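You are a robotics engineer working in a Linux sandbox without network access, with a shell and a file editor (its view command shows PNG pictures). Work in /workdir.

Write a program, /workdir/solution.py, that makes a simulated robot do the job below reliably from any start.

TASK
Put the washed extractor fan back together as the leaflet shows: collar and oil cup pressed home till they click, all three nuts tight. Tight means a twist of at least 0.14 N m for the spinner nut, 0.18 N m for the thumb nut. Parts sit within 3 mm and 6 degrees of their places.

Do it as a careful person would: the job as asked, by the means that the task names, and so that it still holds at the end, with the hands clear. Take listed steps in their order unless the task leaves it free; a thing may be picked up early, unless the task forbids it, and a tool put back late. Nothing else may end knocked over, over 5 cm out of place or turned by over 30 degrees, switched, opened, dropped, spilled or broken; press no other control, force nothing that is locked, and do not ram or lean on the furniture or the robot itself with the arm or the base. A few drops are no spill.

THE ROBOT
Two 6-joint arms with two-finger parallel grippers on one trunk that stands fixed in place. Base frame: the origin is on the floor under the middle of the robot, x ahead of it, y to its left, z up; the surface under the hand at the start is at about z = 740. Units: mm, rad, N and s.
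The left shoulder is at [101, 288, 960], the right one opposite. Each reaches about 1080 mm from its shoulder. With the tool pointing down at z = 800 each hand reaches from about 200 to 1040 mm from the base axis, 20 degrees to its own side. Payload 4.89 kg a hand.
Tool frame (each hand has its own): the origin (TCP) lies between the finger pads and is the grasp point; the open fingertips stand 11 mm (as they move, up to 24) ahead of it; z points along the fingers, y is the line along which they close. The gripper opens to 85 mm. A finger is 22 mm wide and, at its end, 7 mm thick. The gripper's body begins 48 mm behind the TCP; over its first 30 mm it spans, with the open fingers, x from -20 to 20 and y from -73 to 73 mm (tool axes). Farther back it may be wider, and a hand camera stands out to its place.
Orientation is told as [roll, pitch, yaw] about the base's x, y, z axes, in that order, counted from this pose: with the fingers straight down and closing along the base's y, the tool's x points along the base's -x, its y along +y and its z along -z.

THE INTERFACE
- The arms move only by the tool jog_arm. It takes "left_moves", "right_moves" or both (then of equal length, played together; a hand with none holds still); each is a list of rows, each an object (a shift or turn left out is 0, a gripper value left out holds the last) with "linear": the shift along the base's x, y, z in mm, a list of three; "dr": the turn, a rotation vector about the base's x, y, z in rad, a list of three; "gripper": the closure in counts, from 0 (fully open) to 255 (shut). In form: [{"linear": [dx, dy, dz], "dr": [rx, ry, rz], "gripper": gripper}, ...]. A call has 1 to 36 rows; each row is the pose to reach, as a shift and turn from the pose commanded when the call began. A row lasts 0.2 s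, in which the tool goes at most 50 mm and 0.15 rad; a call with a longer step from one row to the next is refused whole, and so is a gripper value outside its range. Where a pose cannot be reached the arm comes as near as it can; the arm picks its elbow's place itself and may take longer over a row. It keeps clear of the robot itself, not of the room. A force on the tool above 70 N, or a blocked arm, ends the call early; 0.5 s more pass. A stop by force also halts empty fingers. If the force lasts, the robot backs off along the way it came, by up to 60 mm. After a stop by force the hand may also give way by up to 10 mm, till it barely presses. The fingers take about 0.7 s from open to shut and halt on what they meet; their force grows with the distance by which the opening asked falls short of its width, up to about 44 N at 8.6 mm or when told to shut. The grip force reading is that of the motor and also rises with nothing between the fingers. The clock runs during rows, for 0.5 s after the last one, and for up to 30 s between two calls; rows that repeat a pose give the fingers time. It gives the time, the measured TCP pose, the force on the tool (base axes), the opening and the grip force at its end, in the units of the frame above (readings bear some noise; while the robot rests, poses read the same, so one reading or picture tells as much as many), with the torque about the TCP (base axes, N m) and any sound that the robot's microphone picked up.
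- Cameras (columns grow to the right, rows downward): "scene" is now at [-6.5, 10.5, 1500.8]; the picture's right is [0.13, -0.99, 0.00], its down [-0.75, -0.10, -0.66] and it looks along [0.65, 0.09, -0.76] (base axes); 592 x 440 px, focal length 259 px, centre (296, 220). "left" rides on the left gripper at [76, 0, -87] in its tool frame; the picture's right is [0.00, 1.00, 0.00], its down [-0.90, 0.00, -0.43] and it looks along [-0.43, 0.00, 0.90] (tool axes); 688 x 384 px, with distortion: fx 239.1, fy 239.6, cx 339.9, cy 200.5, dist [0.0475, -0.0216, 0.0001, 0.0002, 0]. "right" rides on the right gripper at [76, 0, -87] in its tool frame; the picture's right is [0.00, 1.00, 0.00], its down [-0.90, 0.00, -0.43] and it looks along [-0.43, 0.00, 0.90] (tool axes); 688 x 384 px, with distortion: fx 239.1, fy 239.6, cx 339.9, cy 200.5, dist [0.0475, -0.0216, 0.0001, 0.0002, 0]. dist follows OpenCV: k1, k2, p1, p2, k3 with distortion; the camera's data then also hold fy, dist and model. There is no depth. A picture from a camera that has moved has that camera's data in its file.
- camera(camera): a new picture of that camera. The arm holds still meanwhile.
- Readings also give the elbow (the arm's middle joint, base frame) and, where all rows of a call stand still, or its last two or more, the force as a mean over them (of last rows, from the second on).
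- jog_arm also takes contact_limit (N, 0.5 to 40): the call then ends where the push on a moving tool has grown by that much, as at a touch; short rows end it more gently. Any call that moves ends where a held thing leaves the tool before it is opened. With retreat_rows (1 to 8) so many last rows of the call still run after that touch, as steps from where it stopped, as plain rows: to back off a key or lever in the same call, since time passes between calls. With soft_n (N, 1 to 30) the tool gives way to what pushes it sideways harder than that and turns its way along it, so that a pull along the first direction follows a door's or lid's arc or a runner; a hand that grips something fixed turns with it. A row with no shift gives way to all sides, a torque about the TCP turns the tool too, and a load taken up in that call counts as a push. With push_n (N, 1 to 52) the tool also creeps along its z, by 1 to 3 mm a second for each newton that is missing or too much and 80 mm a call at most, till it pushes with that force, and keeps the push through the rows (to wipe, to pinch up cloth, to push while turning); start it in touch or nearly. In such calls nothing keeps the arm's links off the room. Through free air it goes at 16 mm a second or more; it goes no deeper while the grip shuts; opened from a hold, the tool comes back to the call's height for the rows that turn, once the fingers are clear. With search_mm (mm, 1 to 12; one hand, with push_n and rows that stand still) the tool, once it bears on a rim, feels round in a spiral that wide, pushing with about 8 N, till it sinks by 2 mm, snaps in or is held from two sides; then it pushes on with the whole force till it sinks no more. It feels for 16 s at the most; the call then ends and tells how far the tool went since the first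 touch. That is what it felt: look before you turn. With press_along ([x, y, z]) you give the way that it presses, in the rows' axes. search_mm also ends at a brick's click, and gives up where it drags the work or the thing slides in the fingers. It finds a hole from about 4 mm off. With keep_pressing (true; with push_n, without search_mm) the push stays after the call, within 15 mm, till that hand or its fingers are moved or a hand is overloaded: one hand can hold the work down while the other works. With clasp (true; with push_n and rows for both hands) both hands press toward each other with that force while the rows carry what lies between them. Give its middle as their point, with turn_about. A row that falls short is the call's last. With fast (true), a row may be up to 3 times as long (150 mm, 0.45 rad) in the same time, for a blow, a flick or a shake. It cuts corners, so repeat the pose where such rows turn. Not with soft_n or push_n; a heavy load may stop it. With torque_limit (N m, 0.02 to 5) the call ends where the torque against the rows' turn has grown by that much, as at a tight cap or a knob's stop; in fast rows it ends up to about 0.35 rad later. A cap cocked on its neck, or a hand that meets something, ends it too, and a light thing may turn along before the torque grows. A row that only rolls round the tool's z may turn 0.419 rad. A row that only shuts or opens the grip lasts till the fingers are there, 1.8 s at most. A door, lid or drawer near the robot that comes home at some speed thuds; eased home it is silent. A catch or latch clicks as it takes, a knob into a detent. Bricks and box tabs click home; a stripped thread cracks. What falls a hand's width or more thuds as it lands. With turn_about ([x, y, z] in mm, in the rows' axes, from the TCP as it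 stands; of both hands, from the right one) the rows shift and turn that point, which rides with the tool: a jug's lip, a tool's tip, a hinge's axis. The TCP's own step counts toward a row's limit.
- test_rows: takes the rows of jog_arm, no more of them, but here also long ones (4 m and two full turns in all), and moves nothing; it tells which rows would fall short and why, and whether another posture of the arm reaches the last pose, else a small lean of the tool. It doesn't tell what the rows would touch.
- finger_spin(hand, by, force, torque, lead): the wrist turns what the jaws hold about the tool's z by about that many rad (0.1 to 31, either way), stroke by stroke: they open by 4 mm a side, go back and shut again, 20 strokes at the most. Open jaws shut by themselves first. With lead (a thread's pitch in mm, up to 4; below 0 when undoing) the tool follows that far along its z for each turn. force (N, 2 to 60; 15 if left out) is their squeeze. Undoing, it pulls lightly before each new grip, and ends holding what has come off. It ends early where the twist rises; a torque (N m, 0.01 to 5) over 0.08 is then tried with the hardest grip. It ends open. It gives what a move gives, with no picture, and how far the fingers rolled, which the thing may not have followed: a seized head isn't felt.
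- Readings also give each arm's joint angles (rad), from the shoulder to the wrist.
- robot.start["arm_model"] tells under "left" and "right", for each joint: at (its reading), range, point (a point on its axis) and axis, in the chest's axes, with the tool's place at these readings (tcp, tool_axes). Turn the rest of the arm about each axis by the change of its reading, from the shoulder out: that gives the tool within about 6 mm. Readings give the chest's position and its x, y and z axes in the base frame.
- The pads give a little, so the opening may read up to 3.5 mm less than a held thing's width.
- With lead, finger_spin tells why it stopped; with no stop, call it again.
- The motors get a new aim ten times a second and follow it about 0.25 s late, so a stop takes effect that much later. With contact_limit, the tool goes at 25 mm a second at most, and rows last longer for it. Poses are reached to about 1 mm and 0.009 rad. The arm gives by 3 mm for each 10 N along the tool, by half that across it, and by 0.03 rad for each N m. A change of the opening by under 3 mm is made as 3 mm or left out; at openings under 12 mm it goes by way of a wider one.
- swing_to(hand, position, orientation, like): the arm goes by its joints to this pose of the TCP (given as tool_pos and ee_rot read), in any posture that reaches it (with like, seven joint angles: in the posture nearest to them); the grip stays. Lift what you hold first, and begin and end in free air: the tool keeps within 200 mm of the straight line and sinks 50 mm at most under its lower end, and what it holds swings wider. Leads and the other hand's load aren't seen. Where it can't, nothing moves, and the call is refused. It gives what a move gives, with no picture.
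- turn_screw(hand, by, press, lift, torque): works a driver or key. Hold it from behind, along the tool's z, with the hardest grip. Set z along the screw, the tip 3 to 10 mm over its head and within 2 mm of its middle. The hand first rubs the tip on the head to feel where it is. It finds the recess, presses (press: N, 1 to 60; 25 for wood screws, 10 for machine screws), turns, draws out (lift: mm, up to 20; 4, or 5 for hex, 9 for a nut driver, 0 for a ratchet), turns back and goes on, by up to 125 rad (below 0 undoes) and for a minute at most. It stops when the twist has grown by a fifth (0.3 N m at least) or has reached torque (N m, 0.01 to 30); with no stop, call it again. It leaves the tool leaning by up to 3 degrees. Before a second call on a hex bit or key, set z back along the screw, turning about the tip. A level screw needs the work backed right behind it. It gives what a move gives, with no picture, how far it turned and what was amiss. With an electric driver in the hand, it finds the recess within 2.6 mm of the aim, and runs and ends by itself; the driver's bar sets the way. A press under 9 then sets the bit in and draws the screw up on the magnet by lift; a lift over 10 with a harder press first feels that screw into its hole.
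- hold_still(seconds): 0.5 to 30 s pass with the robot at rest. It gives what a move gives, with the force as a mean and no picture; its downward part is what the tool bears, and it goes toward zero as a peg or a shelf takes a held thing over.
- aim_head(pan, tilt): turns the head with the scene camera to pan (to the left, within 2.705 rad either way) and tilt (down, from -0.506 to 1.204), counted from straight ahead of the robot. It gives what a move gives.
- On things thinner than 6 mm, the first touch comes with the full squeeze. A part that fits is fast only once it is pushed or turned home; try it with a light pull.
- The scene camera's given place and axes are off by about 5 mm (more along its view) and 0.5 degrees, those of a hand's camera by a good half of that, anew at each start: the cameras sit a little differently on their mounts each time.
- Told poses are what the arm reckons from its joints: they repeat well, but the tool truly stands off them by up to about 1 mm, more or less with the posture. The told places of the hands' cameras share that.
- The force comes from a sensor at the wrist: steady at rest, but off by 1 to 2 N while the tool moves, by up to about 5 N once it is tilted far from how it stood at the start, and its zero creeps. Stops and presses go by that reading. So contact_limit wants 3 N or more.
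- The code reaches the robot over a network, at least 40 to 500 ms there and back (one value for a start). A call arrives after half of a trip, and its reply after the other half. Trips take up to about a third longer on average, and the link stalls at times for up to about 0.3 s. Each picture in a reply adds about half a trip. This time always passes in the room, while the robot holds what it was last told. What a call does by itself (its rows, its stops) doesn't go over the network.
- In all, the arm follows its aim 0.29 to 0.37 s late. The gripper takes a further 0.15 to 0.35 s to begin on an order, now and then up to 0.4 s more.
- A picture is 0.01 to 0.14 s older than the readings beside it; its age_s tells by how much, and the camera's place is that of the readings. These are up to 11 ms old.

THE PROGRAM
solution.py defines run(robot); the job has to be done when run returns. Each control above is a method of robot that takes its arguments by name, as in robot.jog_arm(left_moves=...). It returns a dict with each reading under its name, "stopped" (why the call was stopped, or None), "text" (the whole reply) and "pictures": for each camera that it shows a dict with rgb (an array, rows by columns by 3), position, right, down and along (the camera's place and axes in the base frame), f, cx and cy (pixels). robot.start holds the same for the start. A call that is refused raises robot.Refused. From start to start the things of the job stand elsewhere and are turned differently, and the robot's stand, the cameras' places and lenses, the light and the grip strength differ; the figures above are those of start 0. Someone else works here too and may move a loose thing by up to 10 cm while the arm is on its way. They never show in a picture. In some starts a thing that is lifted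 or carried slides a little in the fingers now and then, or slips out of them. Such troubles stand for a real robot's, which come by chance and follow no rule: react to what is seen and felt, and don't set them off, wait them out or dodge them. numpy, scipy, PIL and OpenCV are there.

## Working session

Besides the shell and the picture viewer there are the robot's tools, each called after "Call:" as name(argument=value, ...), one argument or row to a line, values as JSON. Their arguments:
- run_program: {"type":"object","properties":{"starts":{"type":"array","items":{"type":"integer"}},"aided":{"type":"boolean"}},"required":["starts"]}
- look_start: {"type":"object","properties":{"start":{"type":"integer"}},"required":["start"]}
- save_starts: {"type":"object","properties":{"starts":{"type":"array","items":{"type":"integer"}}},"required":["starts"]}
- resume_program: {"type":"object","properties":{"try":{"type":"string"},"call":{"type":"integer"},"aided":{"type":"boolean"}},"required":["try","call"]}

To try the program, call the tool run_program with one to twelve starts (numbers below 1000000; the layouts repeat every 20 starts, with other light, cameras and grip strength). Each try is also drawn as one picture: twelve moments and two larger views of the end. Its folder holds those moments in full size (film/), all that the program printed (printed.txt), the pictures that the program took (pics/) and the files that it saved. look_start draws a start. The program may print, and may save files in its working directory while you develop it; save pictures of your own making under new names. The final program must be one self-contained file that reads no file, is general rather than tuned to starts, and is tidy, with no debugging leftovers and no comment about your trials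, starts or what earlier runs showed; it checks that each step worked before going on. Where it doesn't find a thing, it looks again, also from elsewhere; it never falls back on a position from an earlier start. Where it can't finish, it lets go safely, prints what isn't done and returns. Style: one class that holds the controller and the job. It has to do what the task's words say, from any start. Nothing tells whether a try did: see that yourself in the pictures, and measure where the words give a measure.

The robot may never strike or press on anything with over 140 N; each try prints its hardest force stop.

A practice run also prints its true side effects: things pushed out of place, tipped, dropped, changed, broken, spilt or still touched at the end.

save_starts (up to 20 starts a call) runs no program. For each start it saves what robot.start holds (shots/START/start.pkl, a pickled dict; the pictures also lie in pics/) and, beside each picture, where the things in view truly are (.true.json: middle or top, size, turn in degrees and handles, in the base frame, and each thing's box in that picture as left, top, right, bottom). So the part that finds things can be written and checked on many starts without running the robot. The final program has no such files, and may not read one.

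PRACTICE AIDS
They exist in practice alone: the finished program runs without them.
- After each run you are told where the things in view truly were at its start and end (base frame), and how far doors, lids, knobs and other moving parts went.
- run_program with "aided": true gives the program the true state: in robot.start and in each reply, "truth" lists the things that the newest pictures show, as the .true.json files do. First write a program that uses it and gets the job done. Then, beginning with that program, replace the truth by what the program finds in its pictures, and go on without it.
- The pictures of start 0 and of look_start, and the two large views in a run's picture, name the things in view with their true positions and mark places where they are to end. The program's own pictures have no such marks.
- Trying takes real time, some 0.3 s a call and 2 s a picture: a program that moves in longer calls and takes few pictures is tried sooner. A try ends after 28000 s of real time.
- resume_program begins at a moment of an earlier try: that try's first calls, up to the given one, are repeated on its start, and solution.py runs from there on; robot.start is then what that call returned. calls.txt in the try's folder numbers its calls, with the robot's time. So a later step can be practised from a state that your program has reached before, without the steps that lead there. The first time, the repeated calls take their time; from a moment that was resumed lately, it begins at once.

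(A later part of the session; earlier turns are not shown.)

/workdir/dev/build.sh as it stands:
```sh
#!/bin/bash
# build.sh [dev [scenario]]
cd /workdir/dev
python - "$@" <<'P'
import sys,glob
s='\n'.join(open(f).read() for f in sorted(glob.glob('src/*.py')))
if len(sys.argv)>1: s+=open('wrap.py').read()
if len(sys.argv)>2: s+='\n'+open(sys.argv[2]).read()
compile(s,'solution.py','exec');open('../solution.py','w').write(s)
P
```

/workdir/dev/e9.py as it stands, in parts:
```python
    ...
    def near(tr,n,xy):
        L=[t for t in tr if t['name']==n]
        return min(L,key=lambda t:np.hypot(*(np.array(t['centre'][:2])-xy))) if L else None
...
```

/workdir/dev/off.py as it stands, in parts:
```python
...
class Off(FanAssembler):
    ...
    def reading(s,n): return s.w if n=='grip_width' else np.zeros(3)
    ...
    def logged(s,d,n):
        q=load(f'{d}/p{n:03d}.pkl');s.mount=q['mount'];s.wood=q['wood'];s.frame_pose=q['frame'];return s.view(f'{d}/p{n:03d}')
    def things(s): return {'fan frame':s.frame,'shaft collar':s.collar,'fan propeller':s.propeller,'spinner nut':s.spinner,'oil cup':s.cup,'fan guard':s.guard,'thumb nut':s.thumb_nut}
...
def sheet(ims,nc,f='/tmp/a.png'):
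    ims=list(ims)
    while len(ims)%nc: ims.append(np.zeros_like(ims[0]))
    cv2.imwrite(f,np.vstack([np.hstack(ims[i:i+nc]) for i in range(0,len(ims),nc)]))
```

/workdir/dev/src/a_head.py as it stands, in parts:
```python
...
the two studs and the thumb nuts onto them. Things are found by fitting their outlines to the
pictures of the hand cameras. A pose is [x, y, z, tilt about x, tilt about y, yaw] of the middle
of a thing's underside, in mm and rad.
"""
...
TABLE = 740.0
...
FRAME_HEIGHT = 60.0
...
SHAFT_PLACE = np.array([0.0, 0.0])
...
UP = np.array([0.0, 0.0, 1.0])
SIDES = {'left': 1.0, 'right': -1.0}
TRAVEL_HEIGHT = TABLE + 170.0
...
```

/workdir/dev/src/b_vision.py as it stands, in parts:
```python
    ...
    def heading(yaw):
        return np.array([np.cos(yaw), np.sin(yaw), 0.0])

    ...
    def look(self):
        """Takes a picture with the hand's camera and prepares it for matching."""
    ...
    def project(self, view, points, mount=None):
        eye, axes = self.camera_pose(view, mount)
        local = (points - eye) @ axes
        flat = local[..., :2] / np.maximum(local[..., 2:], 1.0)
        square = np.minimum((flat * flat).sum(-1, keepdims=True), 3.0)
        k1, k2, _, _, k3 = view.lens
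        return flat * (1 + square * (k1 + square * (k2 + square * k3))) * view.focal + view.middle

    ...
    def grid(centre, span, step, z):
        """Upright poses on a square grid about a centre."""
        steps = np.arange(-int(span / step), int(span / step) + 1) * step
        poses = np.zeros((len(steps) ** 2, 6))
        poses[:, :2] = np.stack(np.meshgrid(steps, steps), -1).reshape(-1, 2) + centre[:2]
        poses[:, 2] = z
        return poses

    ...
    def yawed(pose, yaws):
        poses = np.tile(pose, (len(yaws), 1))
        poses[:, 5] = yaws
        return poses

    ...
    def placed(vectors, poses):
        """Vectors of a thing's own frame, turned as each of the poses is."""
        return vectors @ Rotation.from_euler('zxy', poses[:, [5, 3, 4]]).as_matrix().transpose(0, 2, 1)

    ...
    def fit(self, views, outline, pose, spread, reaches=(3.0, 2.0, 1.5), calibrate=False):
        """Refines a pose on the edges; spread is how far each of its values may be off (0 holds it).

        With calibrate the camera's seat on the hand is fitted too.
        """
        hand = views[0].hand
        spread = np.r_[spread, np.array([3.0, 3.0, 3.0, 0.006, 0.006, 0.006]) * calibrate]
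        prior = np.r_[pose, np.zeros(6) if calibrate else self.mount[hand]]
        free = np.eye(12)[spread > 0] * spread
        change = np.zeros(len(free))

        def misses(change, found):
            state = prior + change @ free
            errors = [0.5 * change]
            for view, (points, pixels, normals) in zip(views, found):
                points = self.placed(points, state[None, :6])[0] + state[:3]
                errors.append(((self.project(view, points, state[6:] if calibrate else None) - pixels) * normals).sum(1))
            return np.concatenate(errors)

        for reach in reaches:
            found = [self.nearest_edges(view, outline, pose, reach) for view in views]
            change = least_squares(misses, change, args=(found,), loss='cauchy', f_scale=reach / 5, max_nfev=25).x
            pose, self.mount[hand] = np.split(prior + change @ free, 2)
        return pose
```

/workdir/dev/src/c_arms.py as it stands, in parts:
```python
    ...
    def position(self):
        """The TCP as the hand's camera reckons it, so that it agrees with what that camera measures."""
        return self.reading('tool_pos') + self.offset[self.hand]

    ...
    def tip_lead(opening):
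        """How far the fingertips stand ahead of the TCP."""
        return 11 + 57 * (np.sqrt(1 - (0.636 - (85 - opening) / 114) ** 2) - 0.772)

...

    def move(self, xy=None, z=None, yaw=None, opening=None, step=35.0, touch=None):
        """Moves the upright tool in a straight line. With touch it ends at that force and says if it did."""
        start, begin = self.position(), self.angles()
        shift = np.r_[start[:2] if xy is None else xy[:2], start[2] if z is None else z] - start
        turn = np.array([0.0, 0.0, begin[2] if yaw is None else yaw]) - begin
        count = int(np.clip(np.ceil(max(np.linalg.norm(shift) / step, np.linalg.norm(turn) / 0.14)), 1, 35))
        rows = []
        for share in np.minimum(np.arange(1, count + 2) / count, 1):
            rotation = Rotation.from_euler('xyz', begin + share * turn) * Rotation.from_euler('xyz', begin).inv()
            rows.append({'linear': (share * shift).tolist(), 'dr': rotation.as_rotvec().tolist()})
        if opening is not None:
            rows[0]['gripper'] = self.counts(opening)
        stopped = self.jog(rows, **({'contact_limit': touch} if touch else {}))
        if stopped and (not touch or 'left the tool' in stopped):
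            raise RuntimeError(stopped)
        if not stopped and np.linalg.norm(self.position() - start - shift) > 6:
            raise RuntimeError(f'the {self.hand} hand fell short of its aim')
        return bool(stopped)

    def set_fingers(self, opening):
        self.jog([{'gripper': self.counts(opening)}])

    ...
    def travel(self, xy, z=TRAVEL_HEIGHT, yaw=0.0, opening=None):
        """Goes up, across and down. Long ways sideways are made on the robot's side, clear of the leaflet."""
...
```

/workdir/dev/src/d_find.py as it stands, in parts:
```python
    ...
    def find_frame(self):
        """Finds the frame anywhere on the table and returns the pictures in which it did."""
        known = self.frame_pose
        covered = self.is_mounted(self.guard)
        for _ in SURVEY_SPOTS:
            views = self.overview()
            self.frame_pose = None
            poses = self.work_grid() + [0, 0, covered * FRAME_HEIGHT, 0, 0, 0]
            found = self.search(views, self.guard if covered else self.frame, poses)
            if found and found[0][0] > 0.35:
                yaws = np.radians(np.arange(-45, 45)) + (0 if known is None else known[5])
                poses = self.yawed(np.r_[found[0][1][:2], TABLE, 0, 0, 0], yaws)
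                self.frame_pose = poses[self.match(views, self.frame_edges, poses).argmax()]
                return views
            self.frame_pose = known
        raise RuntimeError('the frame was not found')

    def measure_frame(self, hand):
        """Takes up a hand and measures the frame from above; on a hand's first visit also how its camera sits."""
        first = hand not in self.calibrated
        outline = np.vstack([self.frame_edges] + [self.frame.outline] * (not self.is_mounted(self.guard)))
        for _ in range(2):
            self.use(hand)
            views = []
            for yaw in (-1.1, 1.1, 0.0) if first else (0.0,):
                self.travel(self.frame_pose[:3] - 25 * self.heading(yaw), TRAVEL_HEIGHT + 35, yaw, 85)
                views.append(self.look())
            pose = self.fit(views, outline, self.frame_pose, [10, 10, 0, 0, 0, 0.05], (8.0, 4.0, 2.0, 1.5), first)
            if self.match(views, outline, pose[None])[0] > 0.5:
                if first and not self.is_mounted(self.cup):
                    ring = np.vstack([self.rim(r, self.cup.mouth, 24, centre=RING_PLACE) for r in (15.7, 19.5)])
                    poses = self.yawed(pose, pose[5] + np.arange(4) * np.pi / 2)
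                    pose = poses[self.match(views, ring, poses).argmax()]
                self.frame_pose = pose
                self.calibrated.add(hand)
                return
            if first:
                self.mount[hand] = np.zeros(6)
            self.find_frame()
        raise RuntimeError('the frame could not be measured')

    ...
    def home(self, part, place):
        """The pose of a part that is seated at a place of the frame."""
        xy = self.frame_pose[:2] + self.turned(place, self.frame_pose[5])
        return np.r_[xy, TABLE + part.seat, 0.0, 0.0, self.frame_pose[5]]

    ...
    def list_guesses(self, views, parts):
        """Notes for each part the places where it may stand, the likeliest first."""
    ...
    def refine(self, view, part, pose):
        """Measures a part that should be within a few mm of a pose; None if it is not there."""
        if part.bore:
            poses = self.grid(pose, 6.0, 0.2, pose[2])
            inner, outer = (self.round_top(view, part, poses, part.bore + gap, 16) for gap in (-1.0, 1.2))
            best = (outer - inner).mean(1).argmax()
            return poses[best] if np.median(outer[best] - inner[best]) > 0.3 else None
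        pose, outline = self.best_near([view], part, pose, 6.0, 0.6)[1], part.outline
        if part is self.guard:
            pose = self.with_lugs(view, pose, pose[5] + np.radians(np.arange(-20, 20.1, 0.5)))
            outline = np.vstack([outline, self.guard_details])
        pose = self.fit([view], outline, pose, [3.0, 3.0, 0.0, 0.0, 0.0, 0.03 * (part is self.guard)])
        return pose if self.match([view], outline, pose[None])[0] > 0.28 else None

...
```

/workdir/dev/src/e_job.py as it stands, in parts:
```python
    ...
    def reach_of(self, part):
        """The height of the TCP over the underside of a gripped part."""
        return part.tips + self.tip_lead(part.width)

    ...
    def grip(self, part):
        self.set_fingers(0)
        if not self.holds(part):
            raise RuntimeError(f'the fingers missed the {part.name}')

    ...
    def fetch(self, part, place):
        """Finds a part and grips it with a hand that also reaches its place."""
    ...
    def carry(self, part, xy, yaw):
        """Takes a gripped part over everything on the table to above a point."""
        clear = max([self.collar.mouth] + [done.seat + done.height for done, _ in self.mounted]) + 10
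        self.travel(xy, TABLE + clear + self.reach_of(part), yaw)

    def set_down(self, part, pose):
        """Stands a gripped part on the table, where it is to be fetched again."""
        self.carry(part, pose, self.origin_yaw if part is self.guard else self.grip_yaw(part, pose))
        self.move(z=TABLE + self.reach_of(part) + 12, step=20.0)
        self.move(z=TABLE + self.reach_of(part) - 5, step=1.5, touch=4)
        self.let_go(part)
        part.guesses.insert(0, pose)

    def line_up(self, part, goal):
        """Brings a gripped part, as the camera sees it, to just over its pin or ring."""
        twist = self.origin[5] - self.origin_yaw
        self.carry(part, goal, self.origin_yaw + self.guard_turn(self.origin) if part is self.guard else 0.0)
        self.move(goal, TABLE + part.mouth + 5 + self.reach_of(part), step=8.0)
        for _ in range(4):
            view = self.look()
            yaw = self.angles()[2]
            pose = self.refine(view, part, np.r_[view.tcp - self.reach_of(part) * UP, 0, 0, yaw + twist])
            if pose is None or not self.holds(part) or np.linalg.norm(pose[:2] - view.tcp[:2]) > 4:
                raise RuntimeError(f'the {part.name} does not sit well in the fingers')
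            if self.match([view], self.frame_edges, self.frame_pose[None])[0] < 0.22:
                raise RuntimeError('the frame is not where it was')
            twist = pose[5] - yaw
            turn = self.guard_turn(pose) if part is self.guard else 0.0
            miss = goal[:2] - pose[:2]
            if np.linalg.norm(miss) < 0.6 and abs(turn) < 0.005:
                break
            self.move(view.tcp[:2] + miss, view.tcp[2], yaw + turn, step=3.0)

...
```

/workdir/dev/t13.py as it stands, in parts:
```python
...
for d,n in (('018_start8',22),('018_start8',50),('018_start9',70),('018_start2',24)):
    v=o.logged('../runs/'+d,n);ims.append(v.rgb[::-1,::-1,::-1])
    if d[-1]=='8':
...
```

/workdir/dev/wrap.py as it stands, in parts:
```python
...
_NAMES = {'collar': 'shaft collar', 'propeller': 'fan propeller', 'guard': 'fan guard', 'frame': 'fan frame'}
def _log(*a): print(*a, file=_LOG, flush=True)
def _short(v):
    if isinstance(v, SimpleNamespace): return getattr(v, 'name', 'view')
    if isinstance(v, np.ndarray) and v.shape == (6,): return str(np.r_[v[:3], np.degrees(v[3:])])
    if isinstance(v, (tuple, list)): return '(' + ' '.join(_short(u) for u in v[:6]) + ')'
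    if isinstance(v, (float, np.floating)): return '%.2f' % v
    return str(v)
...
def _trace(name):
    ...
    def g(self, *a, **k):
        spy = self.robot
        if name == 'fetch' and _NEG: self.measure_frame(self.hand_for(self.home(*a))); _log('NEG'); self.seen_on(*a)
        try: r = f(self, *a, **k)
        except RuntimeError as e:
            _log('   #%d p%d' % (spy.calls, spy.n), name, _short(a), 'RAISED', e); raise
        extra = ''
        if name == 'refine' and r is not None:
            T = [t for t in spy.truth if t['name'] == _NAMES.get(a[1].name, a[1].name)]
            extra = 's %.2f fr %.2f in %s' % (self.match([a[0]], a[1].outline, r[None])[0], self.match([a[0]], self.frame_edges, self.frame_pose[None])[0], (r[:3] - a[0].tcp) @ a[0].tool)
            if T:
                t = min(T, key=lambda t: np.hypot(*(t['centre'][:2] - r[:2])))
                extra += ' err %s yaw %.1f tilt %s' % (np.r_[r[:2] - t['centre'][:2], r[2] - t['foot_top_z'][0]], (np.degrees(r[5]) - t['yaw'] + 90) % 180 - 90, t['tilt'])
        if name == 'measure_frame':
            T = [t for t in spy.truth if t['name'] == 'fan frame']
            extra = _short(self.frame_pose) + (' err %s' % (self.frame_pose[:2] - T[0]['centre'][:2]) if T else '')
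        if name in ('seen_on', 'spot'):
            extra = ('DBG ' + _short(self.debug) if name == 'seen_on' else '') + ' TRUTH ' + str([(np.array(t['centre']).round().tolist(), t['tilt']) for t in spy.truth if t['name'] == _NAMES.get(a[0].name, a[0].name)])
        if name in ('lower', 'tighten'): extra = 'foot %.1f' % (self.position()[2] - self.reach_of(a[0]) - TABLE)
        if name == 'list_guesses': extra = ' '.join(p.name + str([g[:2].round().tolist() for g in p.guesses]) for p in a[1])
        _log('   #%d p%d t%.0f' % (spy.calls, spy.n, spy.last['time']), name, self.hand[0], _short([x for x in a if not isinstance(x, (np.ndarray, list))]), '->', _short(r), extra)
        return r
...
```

View /tmp/a.png

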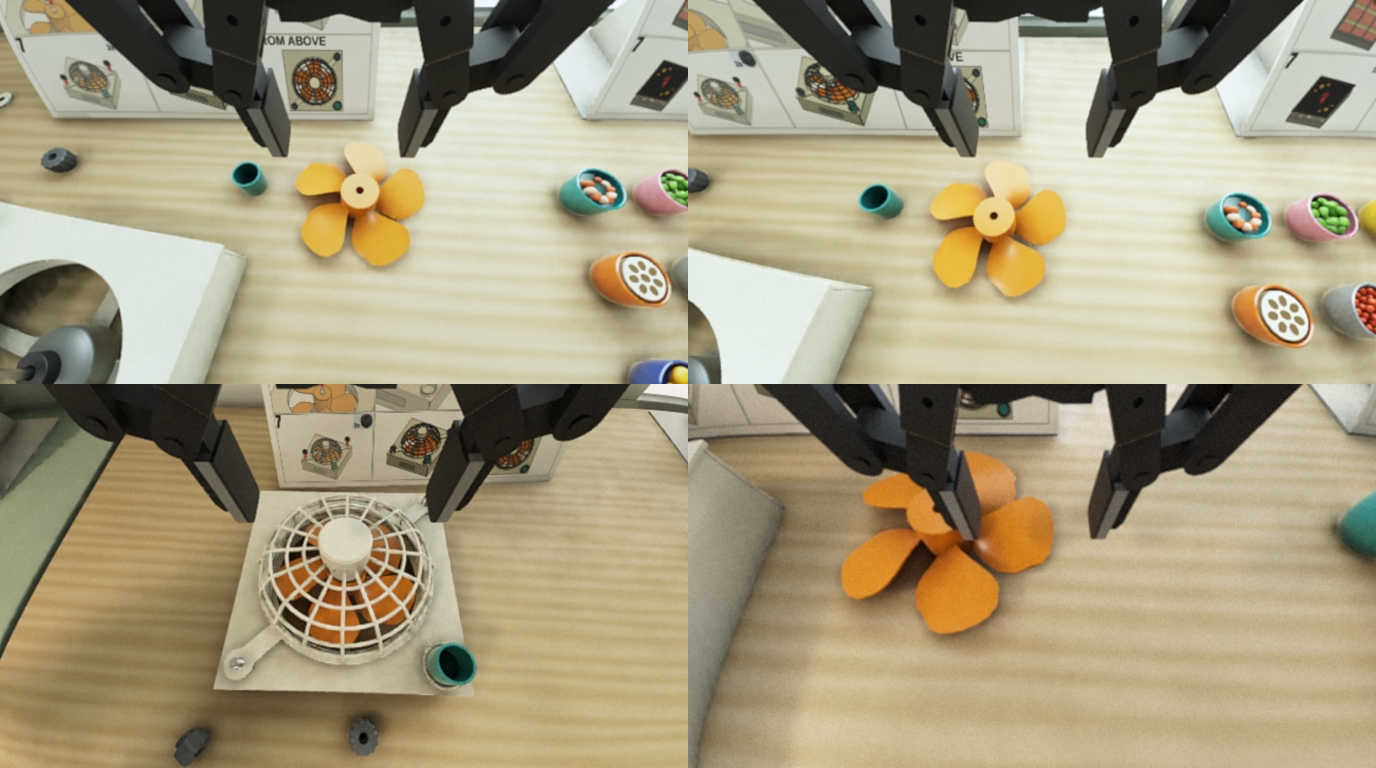

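```bash
cd /workdir/dev && cp -r src src_v2 && python - <<'E'
import re
def sub(f,a,b,n=1):
    f='src/'+f if not f.startswith('.') else f
    s=open(f).read();assert s.count(a)>=1,(f,a);open(f,'w').write(s.replace(a,b,n))
sub('a_head.py',"""A pose is [x, y, z, tilt about x, tilt about y, yaw] of the middle
of a thing's underside, in mm and rad.""","""A pose is [x, y, z, yaw] of the middle of a thing's underside,
in mm and rad.""")
B='b_vision.py'
sub(B,'''        """Upright poses on a square grid about a centre."""''','''        """Poses on a square grid about a centre."""''')
sub(B,"len(steps) ** 2, 6))","len(steps) ** 2, 4))")
sub(B,"poses[:, 5] = yaws","poses[:, 3] = yaws")
sub(B,"Rotation.from_euler('zxy', poses[:, [5, 3, 4]])","Rotation.from_rotvec(poses[:, 3:] * UP)")
sub(B,"self.placed(points, state[None, :6])[0]","self.placed(points, state[None, :4])[0]")
sub(B,"state[6:] if","state[4:] if")
sub(B,"np.eye(12)","np.eye(10)")
sub(B,"np.split(prior + change @ free, 2)","np.split(prior + change @ free, [4])")
for f in ('b_vision.py','d_find.py','e_job.py'):
    s=open('src/'+f).read()
    s=re.sub(r'(frame_pose|pose|known|origin)\[5\]',r'\1[3]',s)
    open('src/'+f,'w').write(s)
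D='d_find.py'
sub(D,"covered * FRAME_HEIGHT, 0, 0, 0]","covered * FRAME_HEIGHT, 0]")
sub(D,"TABLE, 0, 0, 0]","TABLE, 0]")
sub(D,"[10, 10, 0, 0, 0, 0.05]","[10, 10, 0, 0.05]")
sub(D,"part.seat, 0.0, 0.0, ","part.seat, ")
sub(D,"[3.0, 3.0, 0.0, 0.0, 0.0, 0.03 *","[3.0, 3.0, 0.0, 0.03 *")
J='e_job.py'
sub(J,"* UP, 0, 0, yaw + twist]","* UP, yaw + twist]")
sub(J,"TABLE, 0, 0, 0]","TABLE, 0]")
C='c_arms.py'
sub(C,"opening=None, step=35.0, touch=None):","opening=None, step=35.0, touch=None, pitch=0.0):")
sub(C,"Moves the upright tool","Moves the tool")
sub(C,"np.array([0.0, 0.0, begin[2]","np.array([0.0, pitch, begin[2]")
sub('./wrap.py',"v.shape == (6,)","v.shape == (4,)")
sub('./wrap.py',"np.degrees(r[5])","np.degrees(r[3])")
sub('./off.py',"s.frame_pose=q['frame']","s.frame_pose=None if q['frame'] is None else q['frame'][[0,1,2,-1]]")
E
cat > sc3.py <<'E'
def _scenario(j,spy):
    TILT=np.radians(65)
    views=j.find_frame()
    for h in SIDES: j.measure_frame(h)
    j.list_guesses(views,j.parts)
    def tr(part,near):
        return min([t for t in spy.truth if t['name']==_NAMES.get(part.name,part.name)],key=lambda t:np.hypot(*(t['centre'][:2]-near[:2])))
    def shot(tag):
        j.look();_log('SHOT',tag,spy.n)
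    for part in (j.thumb_nut,j.cup,j.spinner,j.collar):
        j.fetch(part,SHAFT_PLACE);origin=j.origin
        side=SIDES[j.hand];yaw=side*np.pi/2*0.7
        spot=np.array([300.,side*0.,TABLE,0]) ; 
        # carried upright: TCP is reach over the foot
        low=[(0,part.radius),(part.height,part.radius)]
        above=j.reach_of(part);half=part.radius
        for k in range(4):
            j.carry(part,spot,yaw)
            j.move(pitch=TILT)
            z=TABLE+above*np.cos(TILT)+half*np.sin(TILT)
            j.move(z=z+15,pitch=TILT,step=15.);j.move(z=z-3,pitch=TILT,step=1.5,touch=4)
            _log('DOWN',part.name,k,j.position()[2]-z,j.reading('joint angles'),j.reading('elbow'))
            j.set_fingers(part.width+16);j.move(z=TRAVEL_HEIGHT-40,pitch=TILT,step=15.);j.move(z=TRAVEL_HEIGHT)
            c=spot[:3]+(above-part.height/2)*np.sin(TILT)*-j.heading(yaw)
            j.travel(c,yaw=0.);shot((part.name,k,'top0'))
            t=tr(part,c);c=np.array(t['centre']);_log('STATE',part.name,k,t)
            if k==3: break
            lying=k%2==0
            above=(part.radius-6 if lying else part.tips)+j.tip_lead(part.width);half=part.height/2 if lying else part.radius
            if lying:
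                a=np.radians(t['yaw']);_log('yaw',t['yaw'],np.degrees(yaw))
            j.travel(c,yaw=yaw,opening=part.width+18);shot((part.name,k,'top'))
            j.move(c,TABLE+above+28,yaw,step=20.);shot((part.name,k,'mid'))
            j.move(c,TABLE+above,yaw,step=4.,touch=6);shot((part.name,k,'low'))
            j.grip(part)
        j.travel(c,yaw=0.,opening=part.width+18);j.move(c,TABLE+j.reach_of(part),step=10.,touch=6);j.grip(part);j.set_down(part,origin)
    raise SystemExit
E
./build.sh dev sc3.py
```

```text
(no output)
```

Call:
run_program(
  starts=[9,4],
  aided=true,
)

```text
start 9: the program crashed; ended at 160 s after 77 calls; force stops 0; side effects: none; picture: runs/019_start9/film.png
truly, at the start (base frame, mm): fan frame middle [723.0, 23.0, 785.0], turned -91.0 degrees; fan propeller middle [779.0, -202.0, 756.0], turned -62.0 degrees; fan guard middle [784.0, 288.0, 774.0], turned -10.0 degrees; shaft collar middle [529.0, 79.0, 746.0], turned 11.0 degrees; spinner nut middle [575.0, -135.0, 753.0], turned 112.0 degrees; oil cup middle [583.0, -229.0, 755.0], turned 34.0 degrees; thumb nut middle [575.0, 6.0, 750.0], turned 176.0 degrees; thumb nut middle [578.0, 182.0, 750.0], turned -64.0 degrees; chestnut dish middle [612.0, -490.0, 758.0], turned -50.0 degrees; brass nut middle [607.0, 510.0, 749.0], turned -90.0 degrees; lotus root dish middle [697.0, -490.0, 758.0], turned -170.0 degrees; leaflet middle [995.0, -78.0, 873.0], turned -88.0 degrees; brass nut middle [687.0, 510.0, 749.0], turned -90.0 degrees; prawn dish middle [782.0, -490.0, 758.0], turned 70.0 degrees
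truly, at the end (base frame, mm): fan frame middle [723.0, 23.0, 785.0], turned -91.0 degrees; fan propeller middle [779.0, -202.0, 756.0], turned -62.0 degrees; fan guard middle [784.0, 288.0, 774.0], turned -10.0 degrees; shaft collar middle [529.0, 79.0, 746.0], turned 11.0 degrees; spinner nut middle [575.0, -135.0, 753.0], turned 112.0 degrees; oil cup middle [583.0, -229.0, 755.0], turned 34.0 degrees; thumb nut middle [575.0, 6.0, 750.0], turned 176.0 degrees; thumb nut middle [336.0, -50.0, 754.0], turned -145.0 degrees; brass nut middle [607.0, 510.0, 749.0], turned -90.0 degrees; radish round middle [522.0, 696.0, 757.0], turned -90.0 degrees; cross bar middle [647.0, 580.0, 748.0], turned 0.0 degrees; brass nut middle [687.0, 510.0, 749.0], turned -90.0 degrees; small cutting board middle [522.0, 770.0, 743.0], turned -90.0 degrees; press tub middle [647.0, 770.0, 799.0], turned -90.0 degrees
Traceback (most recent call last):
  File "solution.py", line 916, in run
    if '_scenario' in globals(): _scenario(spy.job, spy)
                                 ~~~~~~~~~^^^^^^^^^^^^^^
  File "solution.py", line 955, in _scenario
    j.grip(part)
    ~~~~~~^^^^^^
  File "solution.py", line 660, in grip
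    raise RuntimeError(f'the fingers missed the {part.name}')
RuntimeError: the fingers missed the thumb nut

start 4: the program crashed; ended at 217 s after 107 calls; force stops 0; side effects: fan nut0 is still touched; picture: runs/019_start4/film.png
truly, at the start (base frame, mm): fan frame middle [730.0, 57.0, 785.0], turned -83.0 degrees; fan propeller middle [779.0, -290.0, 756.0], turned -93.0 degrees; fan guard middle [699.0, 352.0, 774.0], turned 167.0 degrees; shaft collar middle [613.0, -116.0, 746.0], turned -80.0 degrees; spinner nut middle [580.0, -311.0, 753.0], turned 163.0 degrees; oil cup middle [785.0, -100.0, 755.0], turned 151.0 degrees; thumb nut middle [498.0, 348.0, 750.0], turned 155.0 degrees; thumb nut middle [506.0, 140.0, 750.0], turned -124.0 degrees; brass nut middle [687.0, 560.0, 749.0], turned -90.0 degrees; brass nut middle [607.0, 560.0, 749.0], turned -90.0 degrees; cross bar middle [647.0, 630.0, 748.0], turned 0.0 degrees
truly, at the end (base frame, mm): fan frame middle [730.0, 57.0, 785.0], turned -83.0 degrees; fan propeller middle [779.0, -290.0, 756.0], turned -93.0 degrees; fan guard middle [699.0, 352.0, 774.0], turned 167.0 degrees; shaft collar middle [613.0, -116.0, 746.0], turned -80.0 degrees; spinner nut middle [580.0, -311.0, 753.0], turned 163.0 degrees; oil cup middle [785.0, -100.0, 755.0], turned 151.0 degrees; thumb nut middle [292.0, 12.0, 753.0], turned -3.0 degrees; thumb nut middle [506.0, 140.0, 750.0], turned -124.0 degrees; brass nut middle [607.0, 560.0, 749.0], turned -90.0 degrees; cross bar middle [647.0, 630.0, 748.0], turned 0.0 degrees; brass nut middle [687.0, 560.0, 749.0], turned -90.0 degrees; radish round middle [522.0, 746.0, 757.0], turned -90.0 degrees; small cutting board middle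 [522.0, 820.0, 743.0], turned -90.0 degrees; press tub middle [647.0, 820.0, 799.0], turned -90.0 degrees
Traceback (most recent call last):
  File "solution.py", line 916, in run
    if '_scenario' in globals(): _scenario(spy.job, spy)
                                 ~~~~~~~~~^^^^^^^^^^^^^^
  File "solution.py", line 956, in _scenario
    j.travel(c,yaw=0.,opening=part.width+18);j.move(c,TABLE+j.reach_of(part),step=10.,touch=6);j.grip(part);j.set_down(part,origin)
                                                                                               ~~~~~~^^^^^^
  File "solution.py", line 660, in grip
    raise RuntimeError(f'the fingers missed the {part.name}')
RuntimeError: the fingers missed the thumb nut
```

```bash
cd /workdir/runs; for s in 9 4; do grep -A60 "fetch . (thumb" 019_start$s/log.txt | grep -v SHOT | cut -c1-230; done; cd ../dev; cat > t14.py <<'E'
from off import *
import re
o=Off();ims=[]
for d in sys.argv[2:]:
  d='../runs/'+d
  for l in open(d+'/log.txt'):
    if l.startswith('SHOT') and sys.argv[1] in l:
        n=int(l.split()[-1]);v=o.logged(d,n);t=min(v.truth,key=lambda t:np.hypot(*(t['centre'][:2]-v.tcp[:2])))
        u=o.project(v,np.array(t['centre'],float)).astype(int);h=int(np.clip(5600/np.linalg.norm(t['centre']-v.eye),20,60))
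        im=cv2.resize(np.pad(v.rgb,((h,h),(h,h),(0,0)))[u[1]:u[1]+2*h,u[0]:u[0]+2*h],(200,200),interpolation=cv2.INTER_CUBIC)[::-1,::-1,::-1].copy()
        cv2.putText(im,'%d %s t%d'%(n,re.sub("[(')]",'',l).split(',',1)[1].rsplit(' ',1)[0],t['tilt']),(2,12),0,.45,(0,0,255),1);ims.append(im)
sheet(ims,8)
E
python t14.py thumb 019_start9 019_start4
```

```text
   #43 p14 t90 fetch r (thumb nut) -> None 
      #48 jog_arm t105 {'contact_limit': 4} [299.5, -0.9, 761.8] [-0.005, 1.129, -1.103] F [0.1, 4.0, -0.5] w 26.7 stopped in row 14 (right hand): touch None 
DOWN thumb nut 0 -2.353233296612416 [0.248, 0.651, 0.0, 2.396, 2.604, 0.492, 1.079] [308.0, -350.1, 1298.2]
STATE thumb nut 0 {'name': 'thumb nut', 'centre': [295.0, 18.0, 753.0], 'size': [27.0, 27.0, 20.0], 'yaw': -146.0, 'tilt': 54, 'foot_top_z': [734.0, 772.0]}
yaw -146.0 -63.0
      #58 jog_arm t124 {'contact_limit': 6} [294.4, 16.5, 771.6] [0.002, 0.0, -1.101] F [-0.6, -1.2, 0.4] w 45.6 None None 
      #65 jog_arm t138 {'contact_limit': 4} [299.8, -0.9, 762.6] [-0.009, 1.136, -1.094] F [-1.5, 3.8, -0.5] w 27.3 stopped in row 12 (right hand): touch None 
DOWN thumb nut 1 0.19367666255311633 [0.248, 0.646, 0.0, 2.388, 2.56, 0.492, 1.049] [305.8, -350.9, 1299.9]
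STATE thumb nut 1 {'name': 'thumb nut', 'centre': [290.0, 18.0, 754.0], 'size': [27.0, 27.0, 20.0], 'yaw': -154.0, 'tilt': 90, 'foot_top_z': [740.0, 767.0]}
      #75 jog_arm t157 {'contact_limit': 6} [289.0, 16.6, 767.8] [-0.005, 0.002, -1.103] F [-0.7, -0.8, 0.3] w 45.9 None None 
   #43 p14 t86 fetch r (thumb nut) -> None 
      #48 jog_arm t100 {'contact_limit': 4} [300.1, 1.1, 761.1] [-0.007, 1.129, -1.099] F [1.1, -0.4, -2.5] w 26.6 None None 
DOWN thumb nut 0 -2.9595352079257964 [0.253, 0.654, 0.0, 2.389, 2.601, 0.492, 1.08] [307.9, -347.9, 1297.0]
STATE thumb nut 0 {'name': 'thumb nut', 'centre': [285.0, 16.0, 753.0], 'size': [27.0, 27.0, 20.0], 'yaw': 119.0, 'tilt': 54, 'foot_top_z': [734.0, 772.0]}
yaw 119.0 -63.0
      #58 jog_arm t119 {'contact_limit': 6} [285.3, 16.5, 771.1] [0.003, -0.002, -1.094] F [0.4, -0.5, -0.6] w 46.1 None None 
      #65 jog_arm t132 {'contact_limit': 4} [300.6, 0.6, 764.1] [0.002, 1.136, -1.089] F [0.1, -0.4, -2.6] w 29.5 stopped in row 12 (right hand): touch None 
DOWN thumb nut 1 2.1161878717246054 [0.251, 0.646, 0.0, 2.389, 2.581, 0.487, 1.066] [305.8, -350.0, 1299.8]
STATE thumb nut 1 {'name': 'thumb nut', 'centre': [296.0, 22.0, 754.0], 'size': [27.0, 27.0, 20.0], 'yaw': 5.0, 'tilt': 90, 'foot_top_z': [737.0, 771.0]}
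      #75 jog_arm t151 {'contact_limit': 6} [296.6, 23.1, 767.6] [0.001, 0.001, -1.101] F [0.4, -0.2, 0.0] w 46.1 None None 
      #82 jog_arm t165 {'contact_limit': 4} [299.7, 1.1, 761.4] [-0.005, 1.131, -1.105] F [0.3, -0.2, -2.7] w 29.2 None None 
DOWN thumb nut 2 -2.503502924012537 [0.253, 0.656, 0.0, 2.396, 2.618, 0.489, 1.091] [309.0, -348.1, 1297.0]
STATE thumb nut 2 {'name': 'thumb nut', 'centre': [294.0, 6.0, 750.0], 'size': [27.0, 27.0, 20.0], 'yaw': -52.0, 'tilt': 180, 'foot_top_z': [740.0, 760.0]}
yaw -52.0 -63.0
      #92 jog_arm t184 {'contact_limit': 6} [294.7, 7.1, 770.7] [0.0, 0.002, -1.107] F [0.2, -0.5, -0.1] w 46.1 None None 
      #99 jog_arm t197 {'contact_limit': 4} [300.5, 0.8, 765.7] [-0.004, 1.138, -1.092] F [1.0, -0.4, -2.5] w 26.3 stopped in row 10 (right hand): touch None 
DOWN thumb nut 3 3.6116512638118365 [0.251, 0.639, 0.0, 2.388, 2.567, 0.487, 1.063] [304.1, -350.1, 1301.2]
STATE thumb nut 3 {'name': 'thumb nut', 'centre': [292.0, 11.0, 754.0], 'size': [27.0, 27.0, 20.0], 'yaw': 28.0, 'tilt': 90, 'foot_top_z': [736.0, 772.0]}
      #106 jog_arm t216 {'contact_limit': 6} [292.6, 12.3, 767.4] [-0.007, 0.0, -0.002] F [0.0, -0.6, -0.4] w 43.6 None None 
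```

View /tmp/a.png

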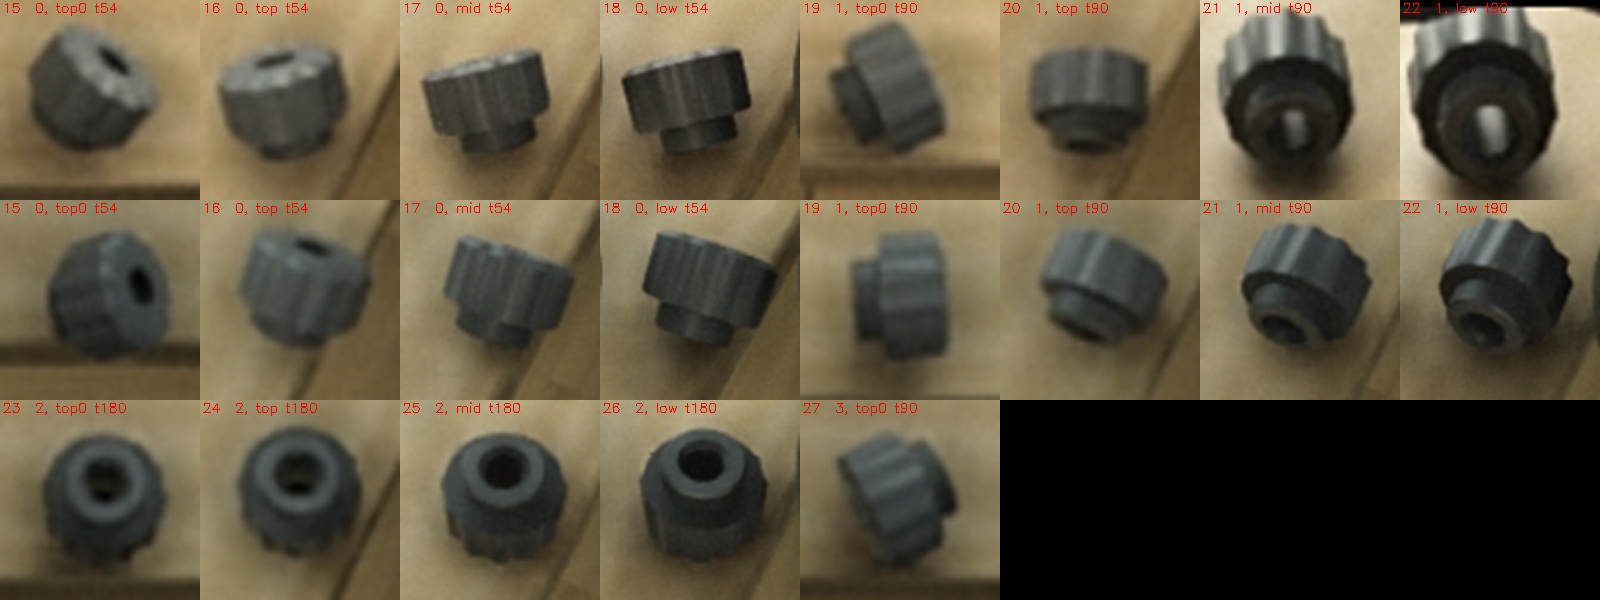

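```bash
cd /workdir/dev && sed -i 's/for part in (j.thumb_nut,j.cup,j.spinner,j.collar)/for part in (j.cup,j.spinner,j.collar,j.thumb_nut)/; s/np.array(\[300.,side\*0.,TABLE,0\])/np.array([380.,side*0.,TABLE,0])/; s/j.grip(part)/j.set_fingers(0)/g' sc3.py && ./build.sh dev sc3.py
```

```text
(no output)
```

Call:
run_program(
  starts=[9,5],
  aided=true,
)

```text
start 9: the program crashed; ended at 685 s after 341 calls; force stops 0; side effects: none; picture: runs/020_start9/film.png
truly, at the start (base frame, mm): fan frame middle [723.0, 23.0, 785.0], turned -91.0 degrees; fan propeller middle [779.0, -202.0, 756.0], turned -62.0 degrees; fan guard middle [784.0, 288.0, 774.0], turned -10.0 degrees; shaft collar middle [529.0, 79.0, 746.0], turned 11.0 degrees; spinner nut middle [575.0, -135.0, 753.0], turned 112.0 degrees; oil cup middle [583.0, -229.0, 755.0], turned 34.0 degrees; thumb nut middle [575.0, 6.0, 750.0], turned 176.0 degrees; thumb nut middle [578.0, 182.0, 750.0], turned -64.0 degrees; chestnut dish middle [612.0, -490.0, 758.0], turned -50.0 degrees; brass nut middle [607.0, 510.0, 749.0], turned -90.0 degrees; lotus root dish middle [697.0, -490.0, 758.0], turned -170.0 degrees; leaflet middle [995.0, -78.0, 873.0], turned -88.0 degrees; brass nut middle [687.0, 510.0, 749.0], turned -90.0 degrees; prawn dish middle [782.0, -490.0, 758.0], turned 70.0 degrees
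truly, at the end (base frame, mm): 
Traceback (most recent call last):
  File "solution.py", line 916, in run
    if '_scenario' in globals(): _scenario(spy.job, spy)
                                 ~~~~~~~~~^^^^^^^^^^^^^^
  File "solution.py", line 946, in _scenario
    t=tr(part,c);c=np.array(t['centre']);_log('STATE',part.name,k,t)
  File "solution.py", line 927, in tr
    return min([t for t in spy.truth if t['name']==_NAMES.get(part.name,part.name)],key=lambda t:np.hypot(*(t['centre'][:2]-near[:2])))
ValueError: min() iterable argument is empty

start 5: the program ran to its end; ended at 774 s after 378 calls; force stops 0; side effects: none; picture: runs/020_start5/film.png
truly, at the start (base frame, mm): fan frame middle [775.0, 76.0, 785.0], turned 1.0 degrees; fan propeller middle [774.0, -189.0, 756.0], turned 112.0 degrees; fan guard middle [742.0, 368.0, 774.0], turned 80.0 degrees; shaft collar middle [616.0, 187.0, 746.0], turned -54.0 degrees; spinner nut middle [635.0, -261.0, 753.0], turned 31.0 degrees; oil cup middle [641.0, -84.0, 755.0], turned -108.0 degrees; thumb nut middle [626.0, 60.0, 750.0], turned -77.0 degrees; thumb nut middle [509.0, 238.0, 750.0], turned 48.0 degrees; brass nut middle [657.0, 560.0, 749.0], turned -90.0 degrees; chestnut dish middle [662.0, -440.0, 758.0], turned -50.0 degrees; brass nut middle [737.0, 560.0, 749.0], turned -90.0 degrees; lotus root dish middle [747.0, -440.0, 758.0], turned -170.0 degrees; cross bar middle [697.0, 630.0, 748.0], turned 0.0 degrees
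truly, at the end (base frame, mm): fan frame middle [775.0, 76.0, 785.0], turned 1.0 degrees; fan propeller middle [774.0, -189.0, 756.0], turned 112.0 degrees; fan guard middle [742.0, 368.0, 774.0], turned 80.0 degrees; shaft collar middle [639.0, 260.0, 746.0], turned 17.0 degrees; spinner nut middle [637.0, -261.0, 753.0], turned -17.0 degrees; oil cup middle [643.0, -84.0, 755.0], turned 176.0 degrees; thumb nut middle [626.0, 60.0, 750.0], turned -77.0 degrees; thumb nut middle [510.0, 237.0, 750.0], turned 59.0 degrees; omelette dish middle [662.0, -525.0, 758.0], turned 110.0 degrees; chestnut dish middle [662.0, -440.0, 758.0], turned -50.0 degrees; fish cake dish middle [662.0, -610.0, 758.0], turned 30.0 degrees; roe dish middle [747.0, -525.0, 758.0], turned -130.0 degrees; lotus root dish middle [747.0, -440.0, 758.0], turned -170.0 degrees; bean dish middle [747.0, -610.0, 758.0], turned -90.0 degrees; brass nut middle [657.0, 560.0, 749.0], turned -90.0 degrees; brass nut middle [737.0, 560.0, 749.0], turned -90.0 degrees
```

```bash
cd /workdir/dev; grep -h STATE ../runs/020_start*/log.txt | sed -E "s/'name': '[a-z ]*', //; s/'size[^]]*\], //" | cut -c1-130; sed -i 's/sheet(ims,8)/sheet(ims,13)/; s/(200,200)/(150,150)/; s/0,.45/0,.38/' t14.py; python t14.py "'" 020_start9 020_start5
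```

```text
STATE oil cup 0 {'centre': [380.0, 10.0, 755.0], 'yaw': -149.0, 'tilt': 90, 'foot_top_z': [734.0, 776.0]}
STATE oil cup 1 {'centre': [377.0, 1.0, 755.0], 'yaw': -108.0, 'tilt': 180, 'foot_top_z': [740.0, 770.0]}
STATE oil cup 2 {'centre': [372.0, 13.0, 755.0], 'yaw': -153.0, 'tilt': 90, 'foot_top_z': [734.0, 776.0]}
STATE oil cup 3 {'centre': [377.0, -1.0, 755.0], 'yaw': 167.0, 'tilt': 0, 'foot_top_z': [740.0, 770.0]}
STATE spinner nut 0 {'centre': [372.0, 6.0, 757.0], 'yaw': 26.0, 'tilt': 90, 'foot_top_z': [733.0, 780.0]}
STATE spinner nut 1 {'centre': [374.0, 11.0, 752.0], 'yaw': 71.0, 'tilt': 180, 'foot_top_z': [740.0, 765.0]}
STATE spinner nut 2 {'centre': [377.0, 1.0, 757.0], 'yaw': 27.0, 'tilt': 90, 'foot_top_z': [733.0, 780.0]}
STATE spinner nut 3 {'centre': [372.0, 11.0, 753.0], 'yaw': -18.0, 'tilt': 0, 'foot_top_z': [740.0, 765.0]}
STATE collar 0 {'centre': [363.0, -32.0, 746.0], 'yaw': 20.0, 'tilt': 0, 'foot_top_z': [740.0, 752.0]}
STATE collar 1 {'centre': [364.0, -32.0, 746.0], 'yaw': 18.0, 'tilt': 0, 'foot_top_z': [740.0, 752.0]}
STATE collar 2 {'centre': [366.0, -28.0, 746.0], 'yaw': 18.0, 'tilt': 0, 'foot_top_z': [740.0, 752.0]}
STATE collar 3 {'centre': [364.0, -33.0, 746.0], 'yaw': 18.0, 'tilt': 0, 'foot_top_z': [740.0, 752.0]}
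STATE thumb nut 0 {'centre': [373.0, -6.0, 754.0], 'yaw': 156.0, 'tilt': 90, 'foot_top_z': [735.0, 772.0]}
STATE thumb nut 1 {'centre': [377.0, -9.0, 750.0], 'yaw': -145.0, 'tilt': 180, 'foot_top_z': [740.0, 760.0]}
STATE thumb nut 2 {'centre': [382.0, -14.0, 754.0], 'yaw': -28.0, 'tilt': 90, 'foot_top_z': [740.0, 768.0]}
STATE thumb nut 3 {'centre': [378.0, -7.0, 750.0], 'yaw': 59.0, 'tilt': 0, 'foot_top_z': [740.0, 760.0]}
STATE oil cup 0 {'centre': [366.0, 1.0, 755.0], 'yaw': 24.0, 'tilt': 90, 'foot_top_z': [739.0, 771.0]}
STATE oil cup 1 {'centre': [380.0, 1.0, 755.0], 'yaw': 54.0, 'tilt': 180, 'foot_top_z': [740.0, 770.0]}
STATE oil cup 2 {'centre': [371.0, 11.0, 755.0], 'yaw': 27.0, 'tilt': 90, 'foot_top_z': [734.0, 776.0]}
STATE oil cup 3 {'centre': [377.0, 4.0, 755.0], 'yaw': 7.0, 'tilt': 0, 'foot_top_z': [740.0, 770.0]}
STATE spinner nut 0 {'centre': [378.0, 5.0, 757.0], 'yaw': 29.0, 'tilt': 90, 'foot_top_z': [735.0, 778.0]}
STATE spinner nut 1 {'centre': [376.0, 4.0, 752.0], 'yaw': 10.0, 'tilt': 180, 'foot_top_z': [740.0, 765.0]}
STATE spinner nut 2 {'centre': [377.0, 1.0, 757.0], 'yaw': 27.0, 'tilt': 90, 'foot_top_z': [736.0, 777.0]}
STATE spinner nut 3 {'centre': [374.0, 9.0, 753.0], 'yaw': 44.0, 'tilt': 0, 'foot_top_z': [740.0, 765.0]}
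STATE collar 0 {'centre': [366.0, -29.0, 746.0], 'yaw': 70.0, 'tilt': 0, 'foot_top_z': [740.0, 752.0]}
STATE collar 1 {'centre': [359.0, -33.0, 746.0], 'yaw': 73.0, 'tilt': 0, 'foot_top_z': [740.0, 752.0]}
STATE collar 2 {'centre': [366.0, -29.0, 746.0], 'yaw': 86.0, 'tilt': 0, 'foot_top_z': [740.0, 752.0]}
STATE collar 3 {'centre': [360.0, -33.0, 746.0], 'yaw': 78.0, 'tilt': 0, 'foot_top_z': [740.0, 752.0]}
STATE thumb nut 0 {'centre': [365.0, -16.0, 753.0], 'yaw': -12.0, 'tilt': 54, 'foot_top_z': [734.0, 772.0]}
STATE thumb nut 1 {'centre': [377.0, -22.0, 754.0], 'yaw': 1.0, 'tilt': 90, 'foot_top_z': [737.0, 770.0]}Traceback (most recent call last):
  File "/workdir/dev/t14.py", line 8, in <module>
    n=int(l.split()[-1]);v=o.logged(d,n);t=min(v.truth,key=lambda t:np.hypot(*(t['centre'][:2]-v.tcp[:2])))
                                           ~~~^^^^^^^^^^^^^^^^^^^^^^^^^^^^^^^^^^^^^^^^^^^^^^^^^^^^^^^^^^^^^
ValueError: min() iterable argument is empty
```

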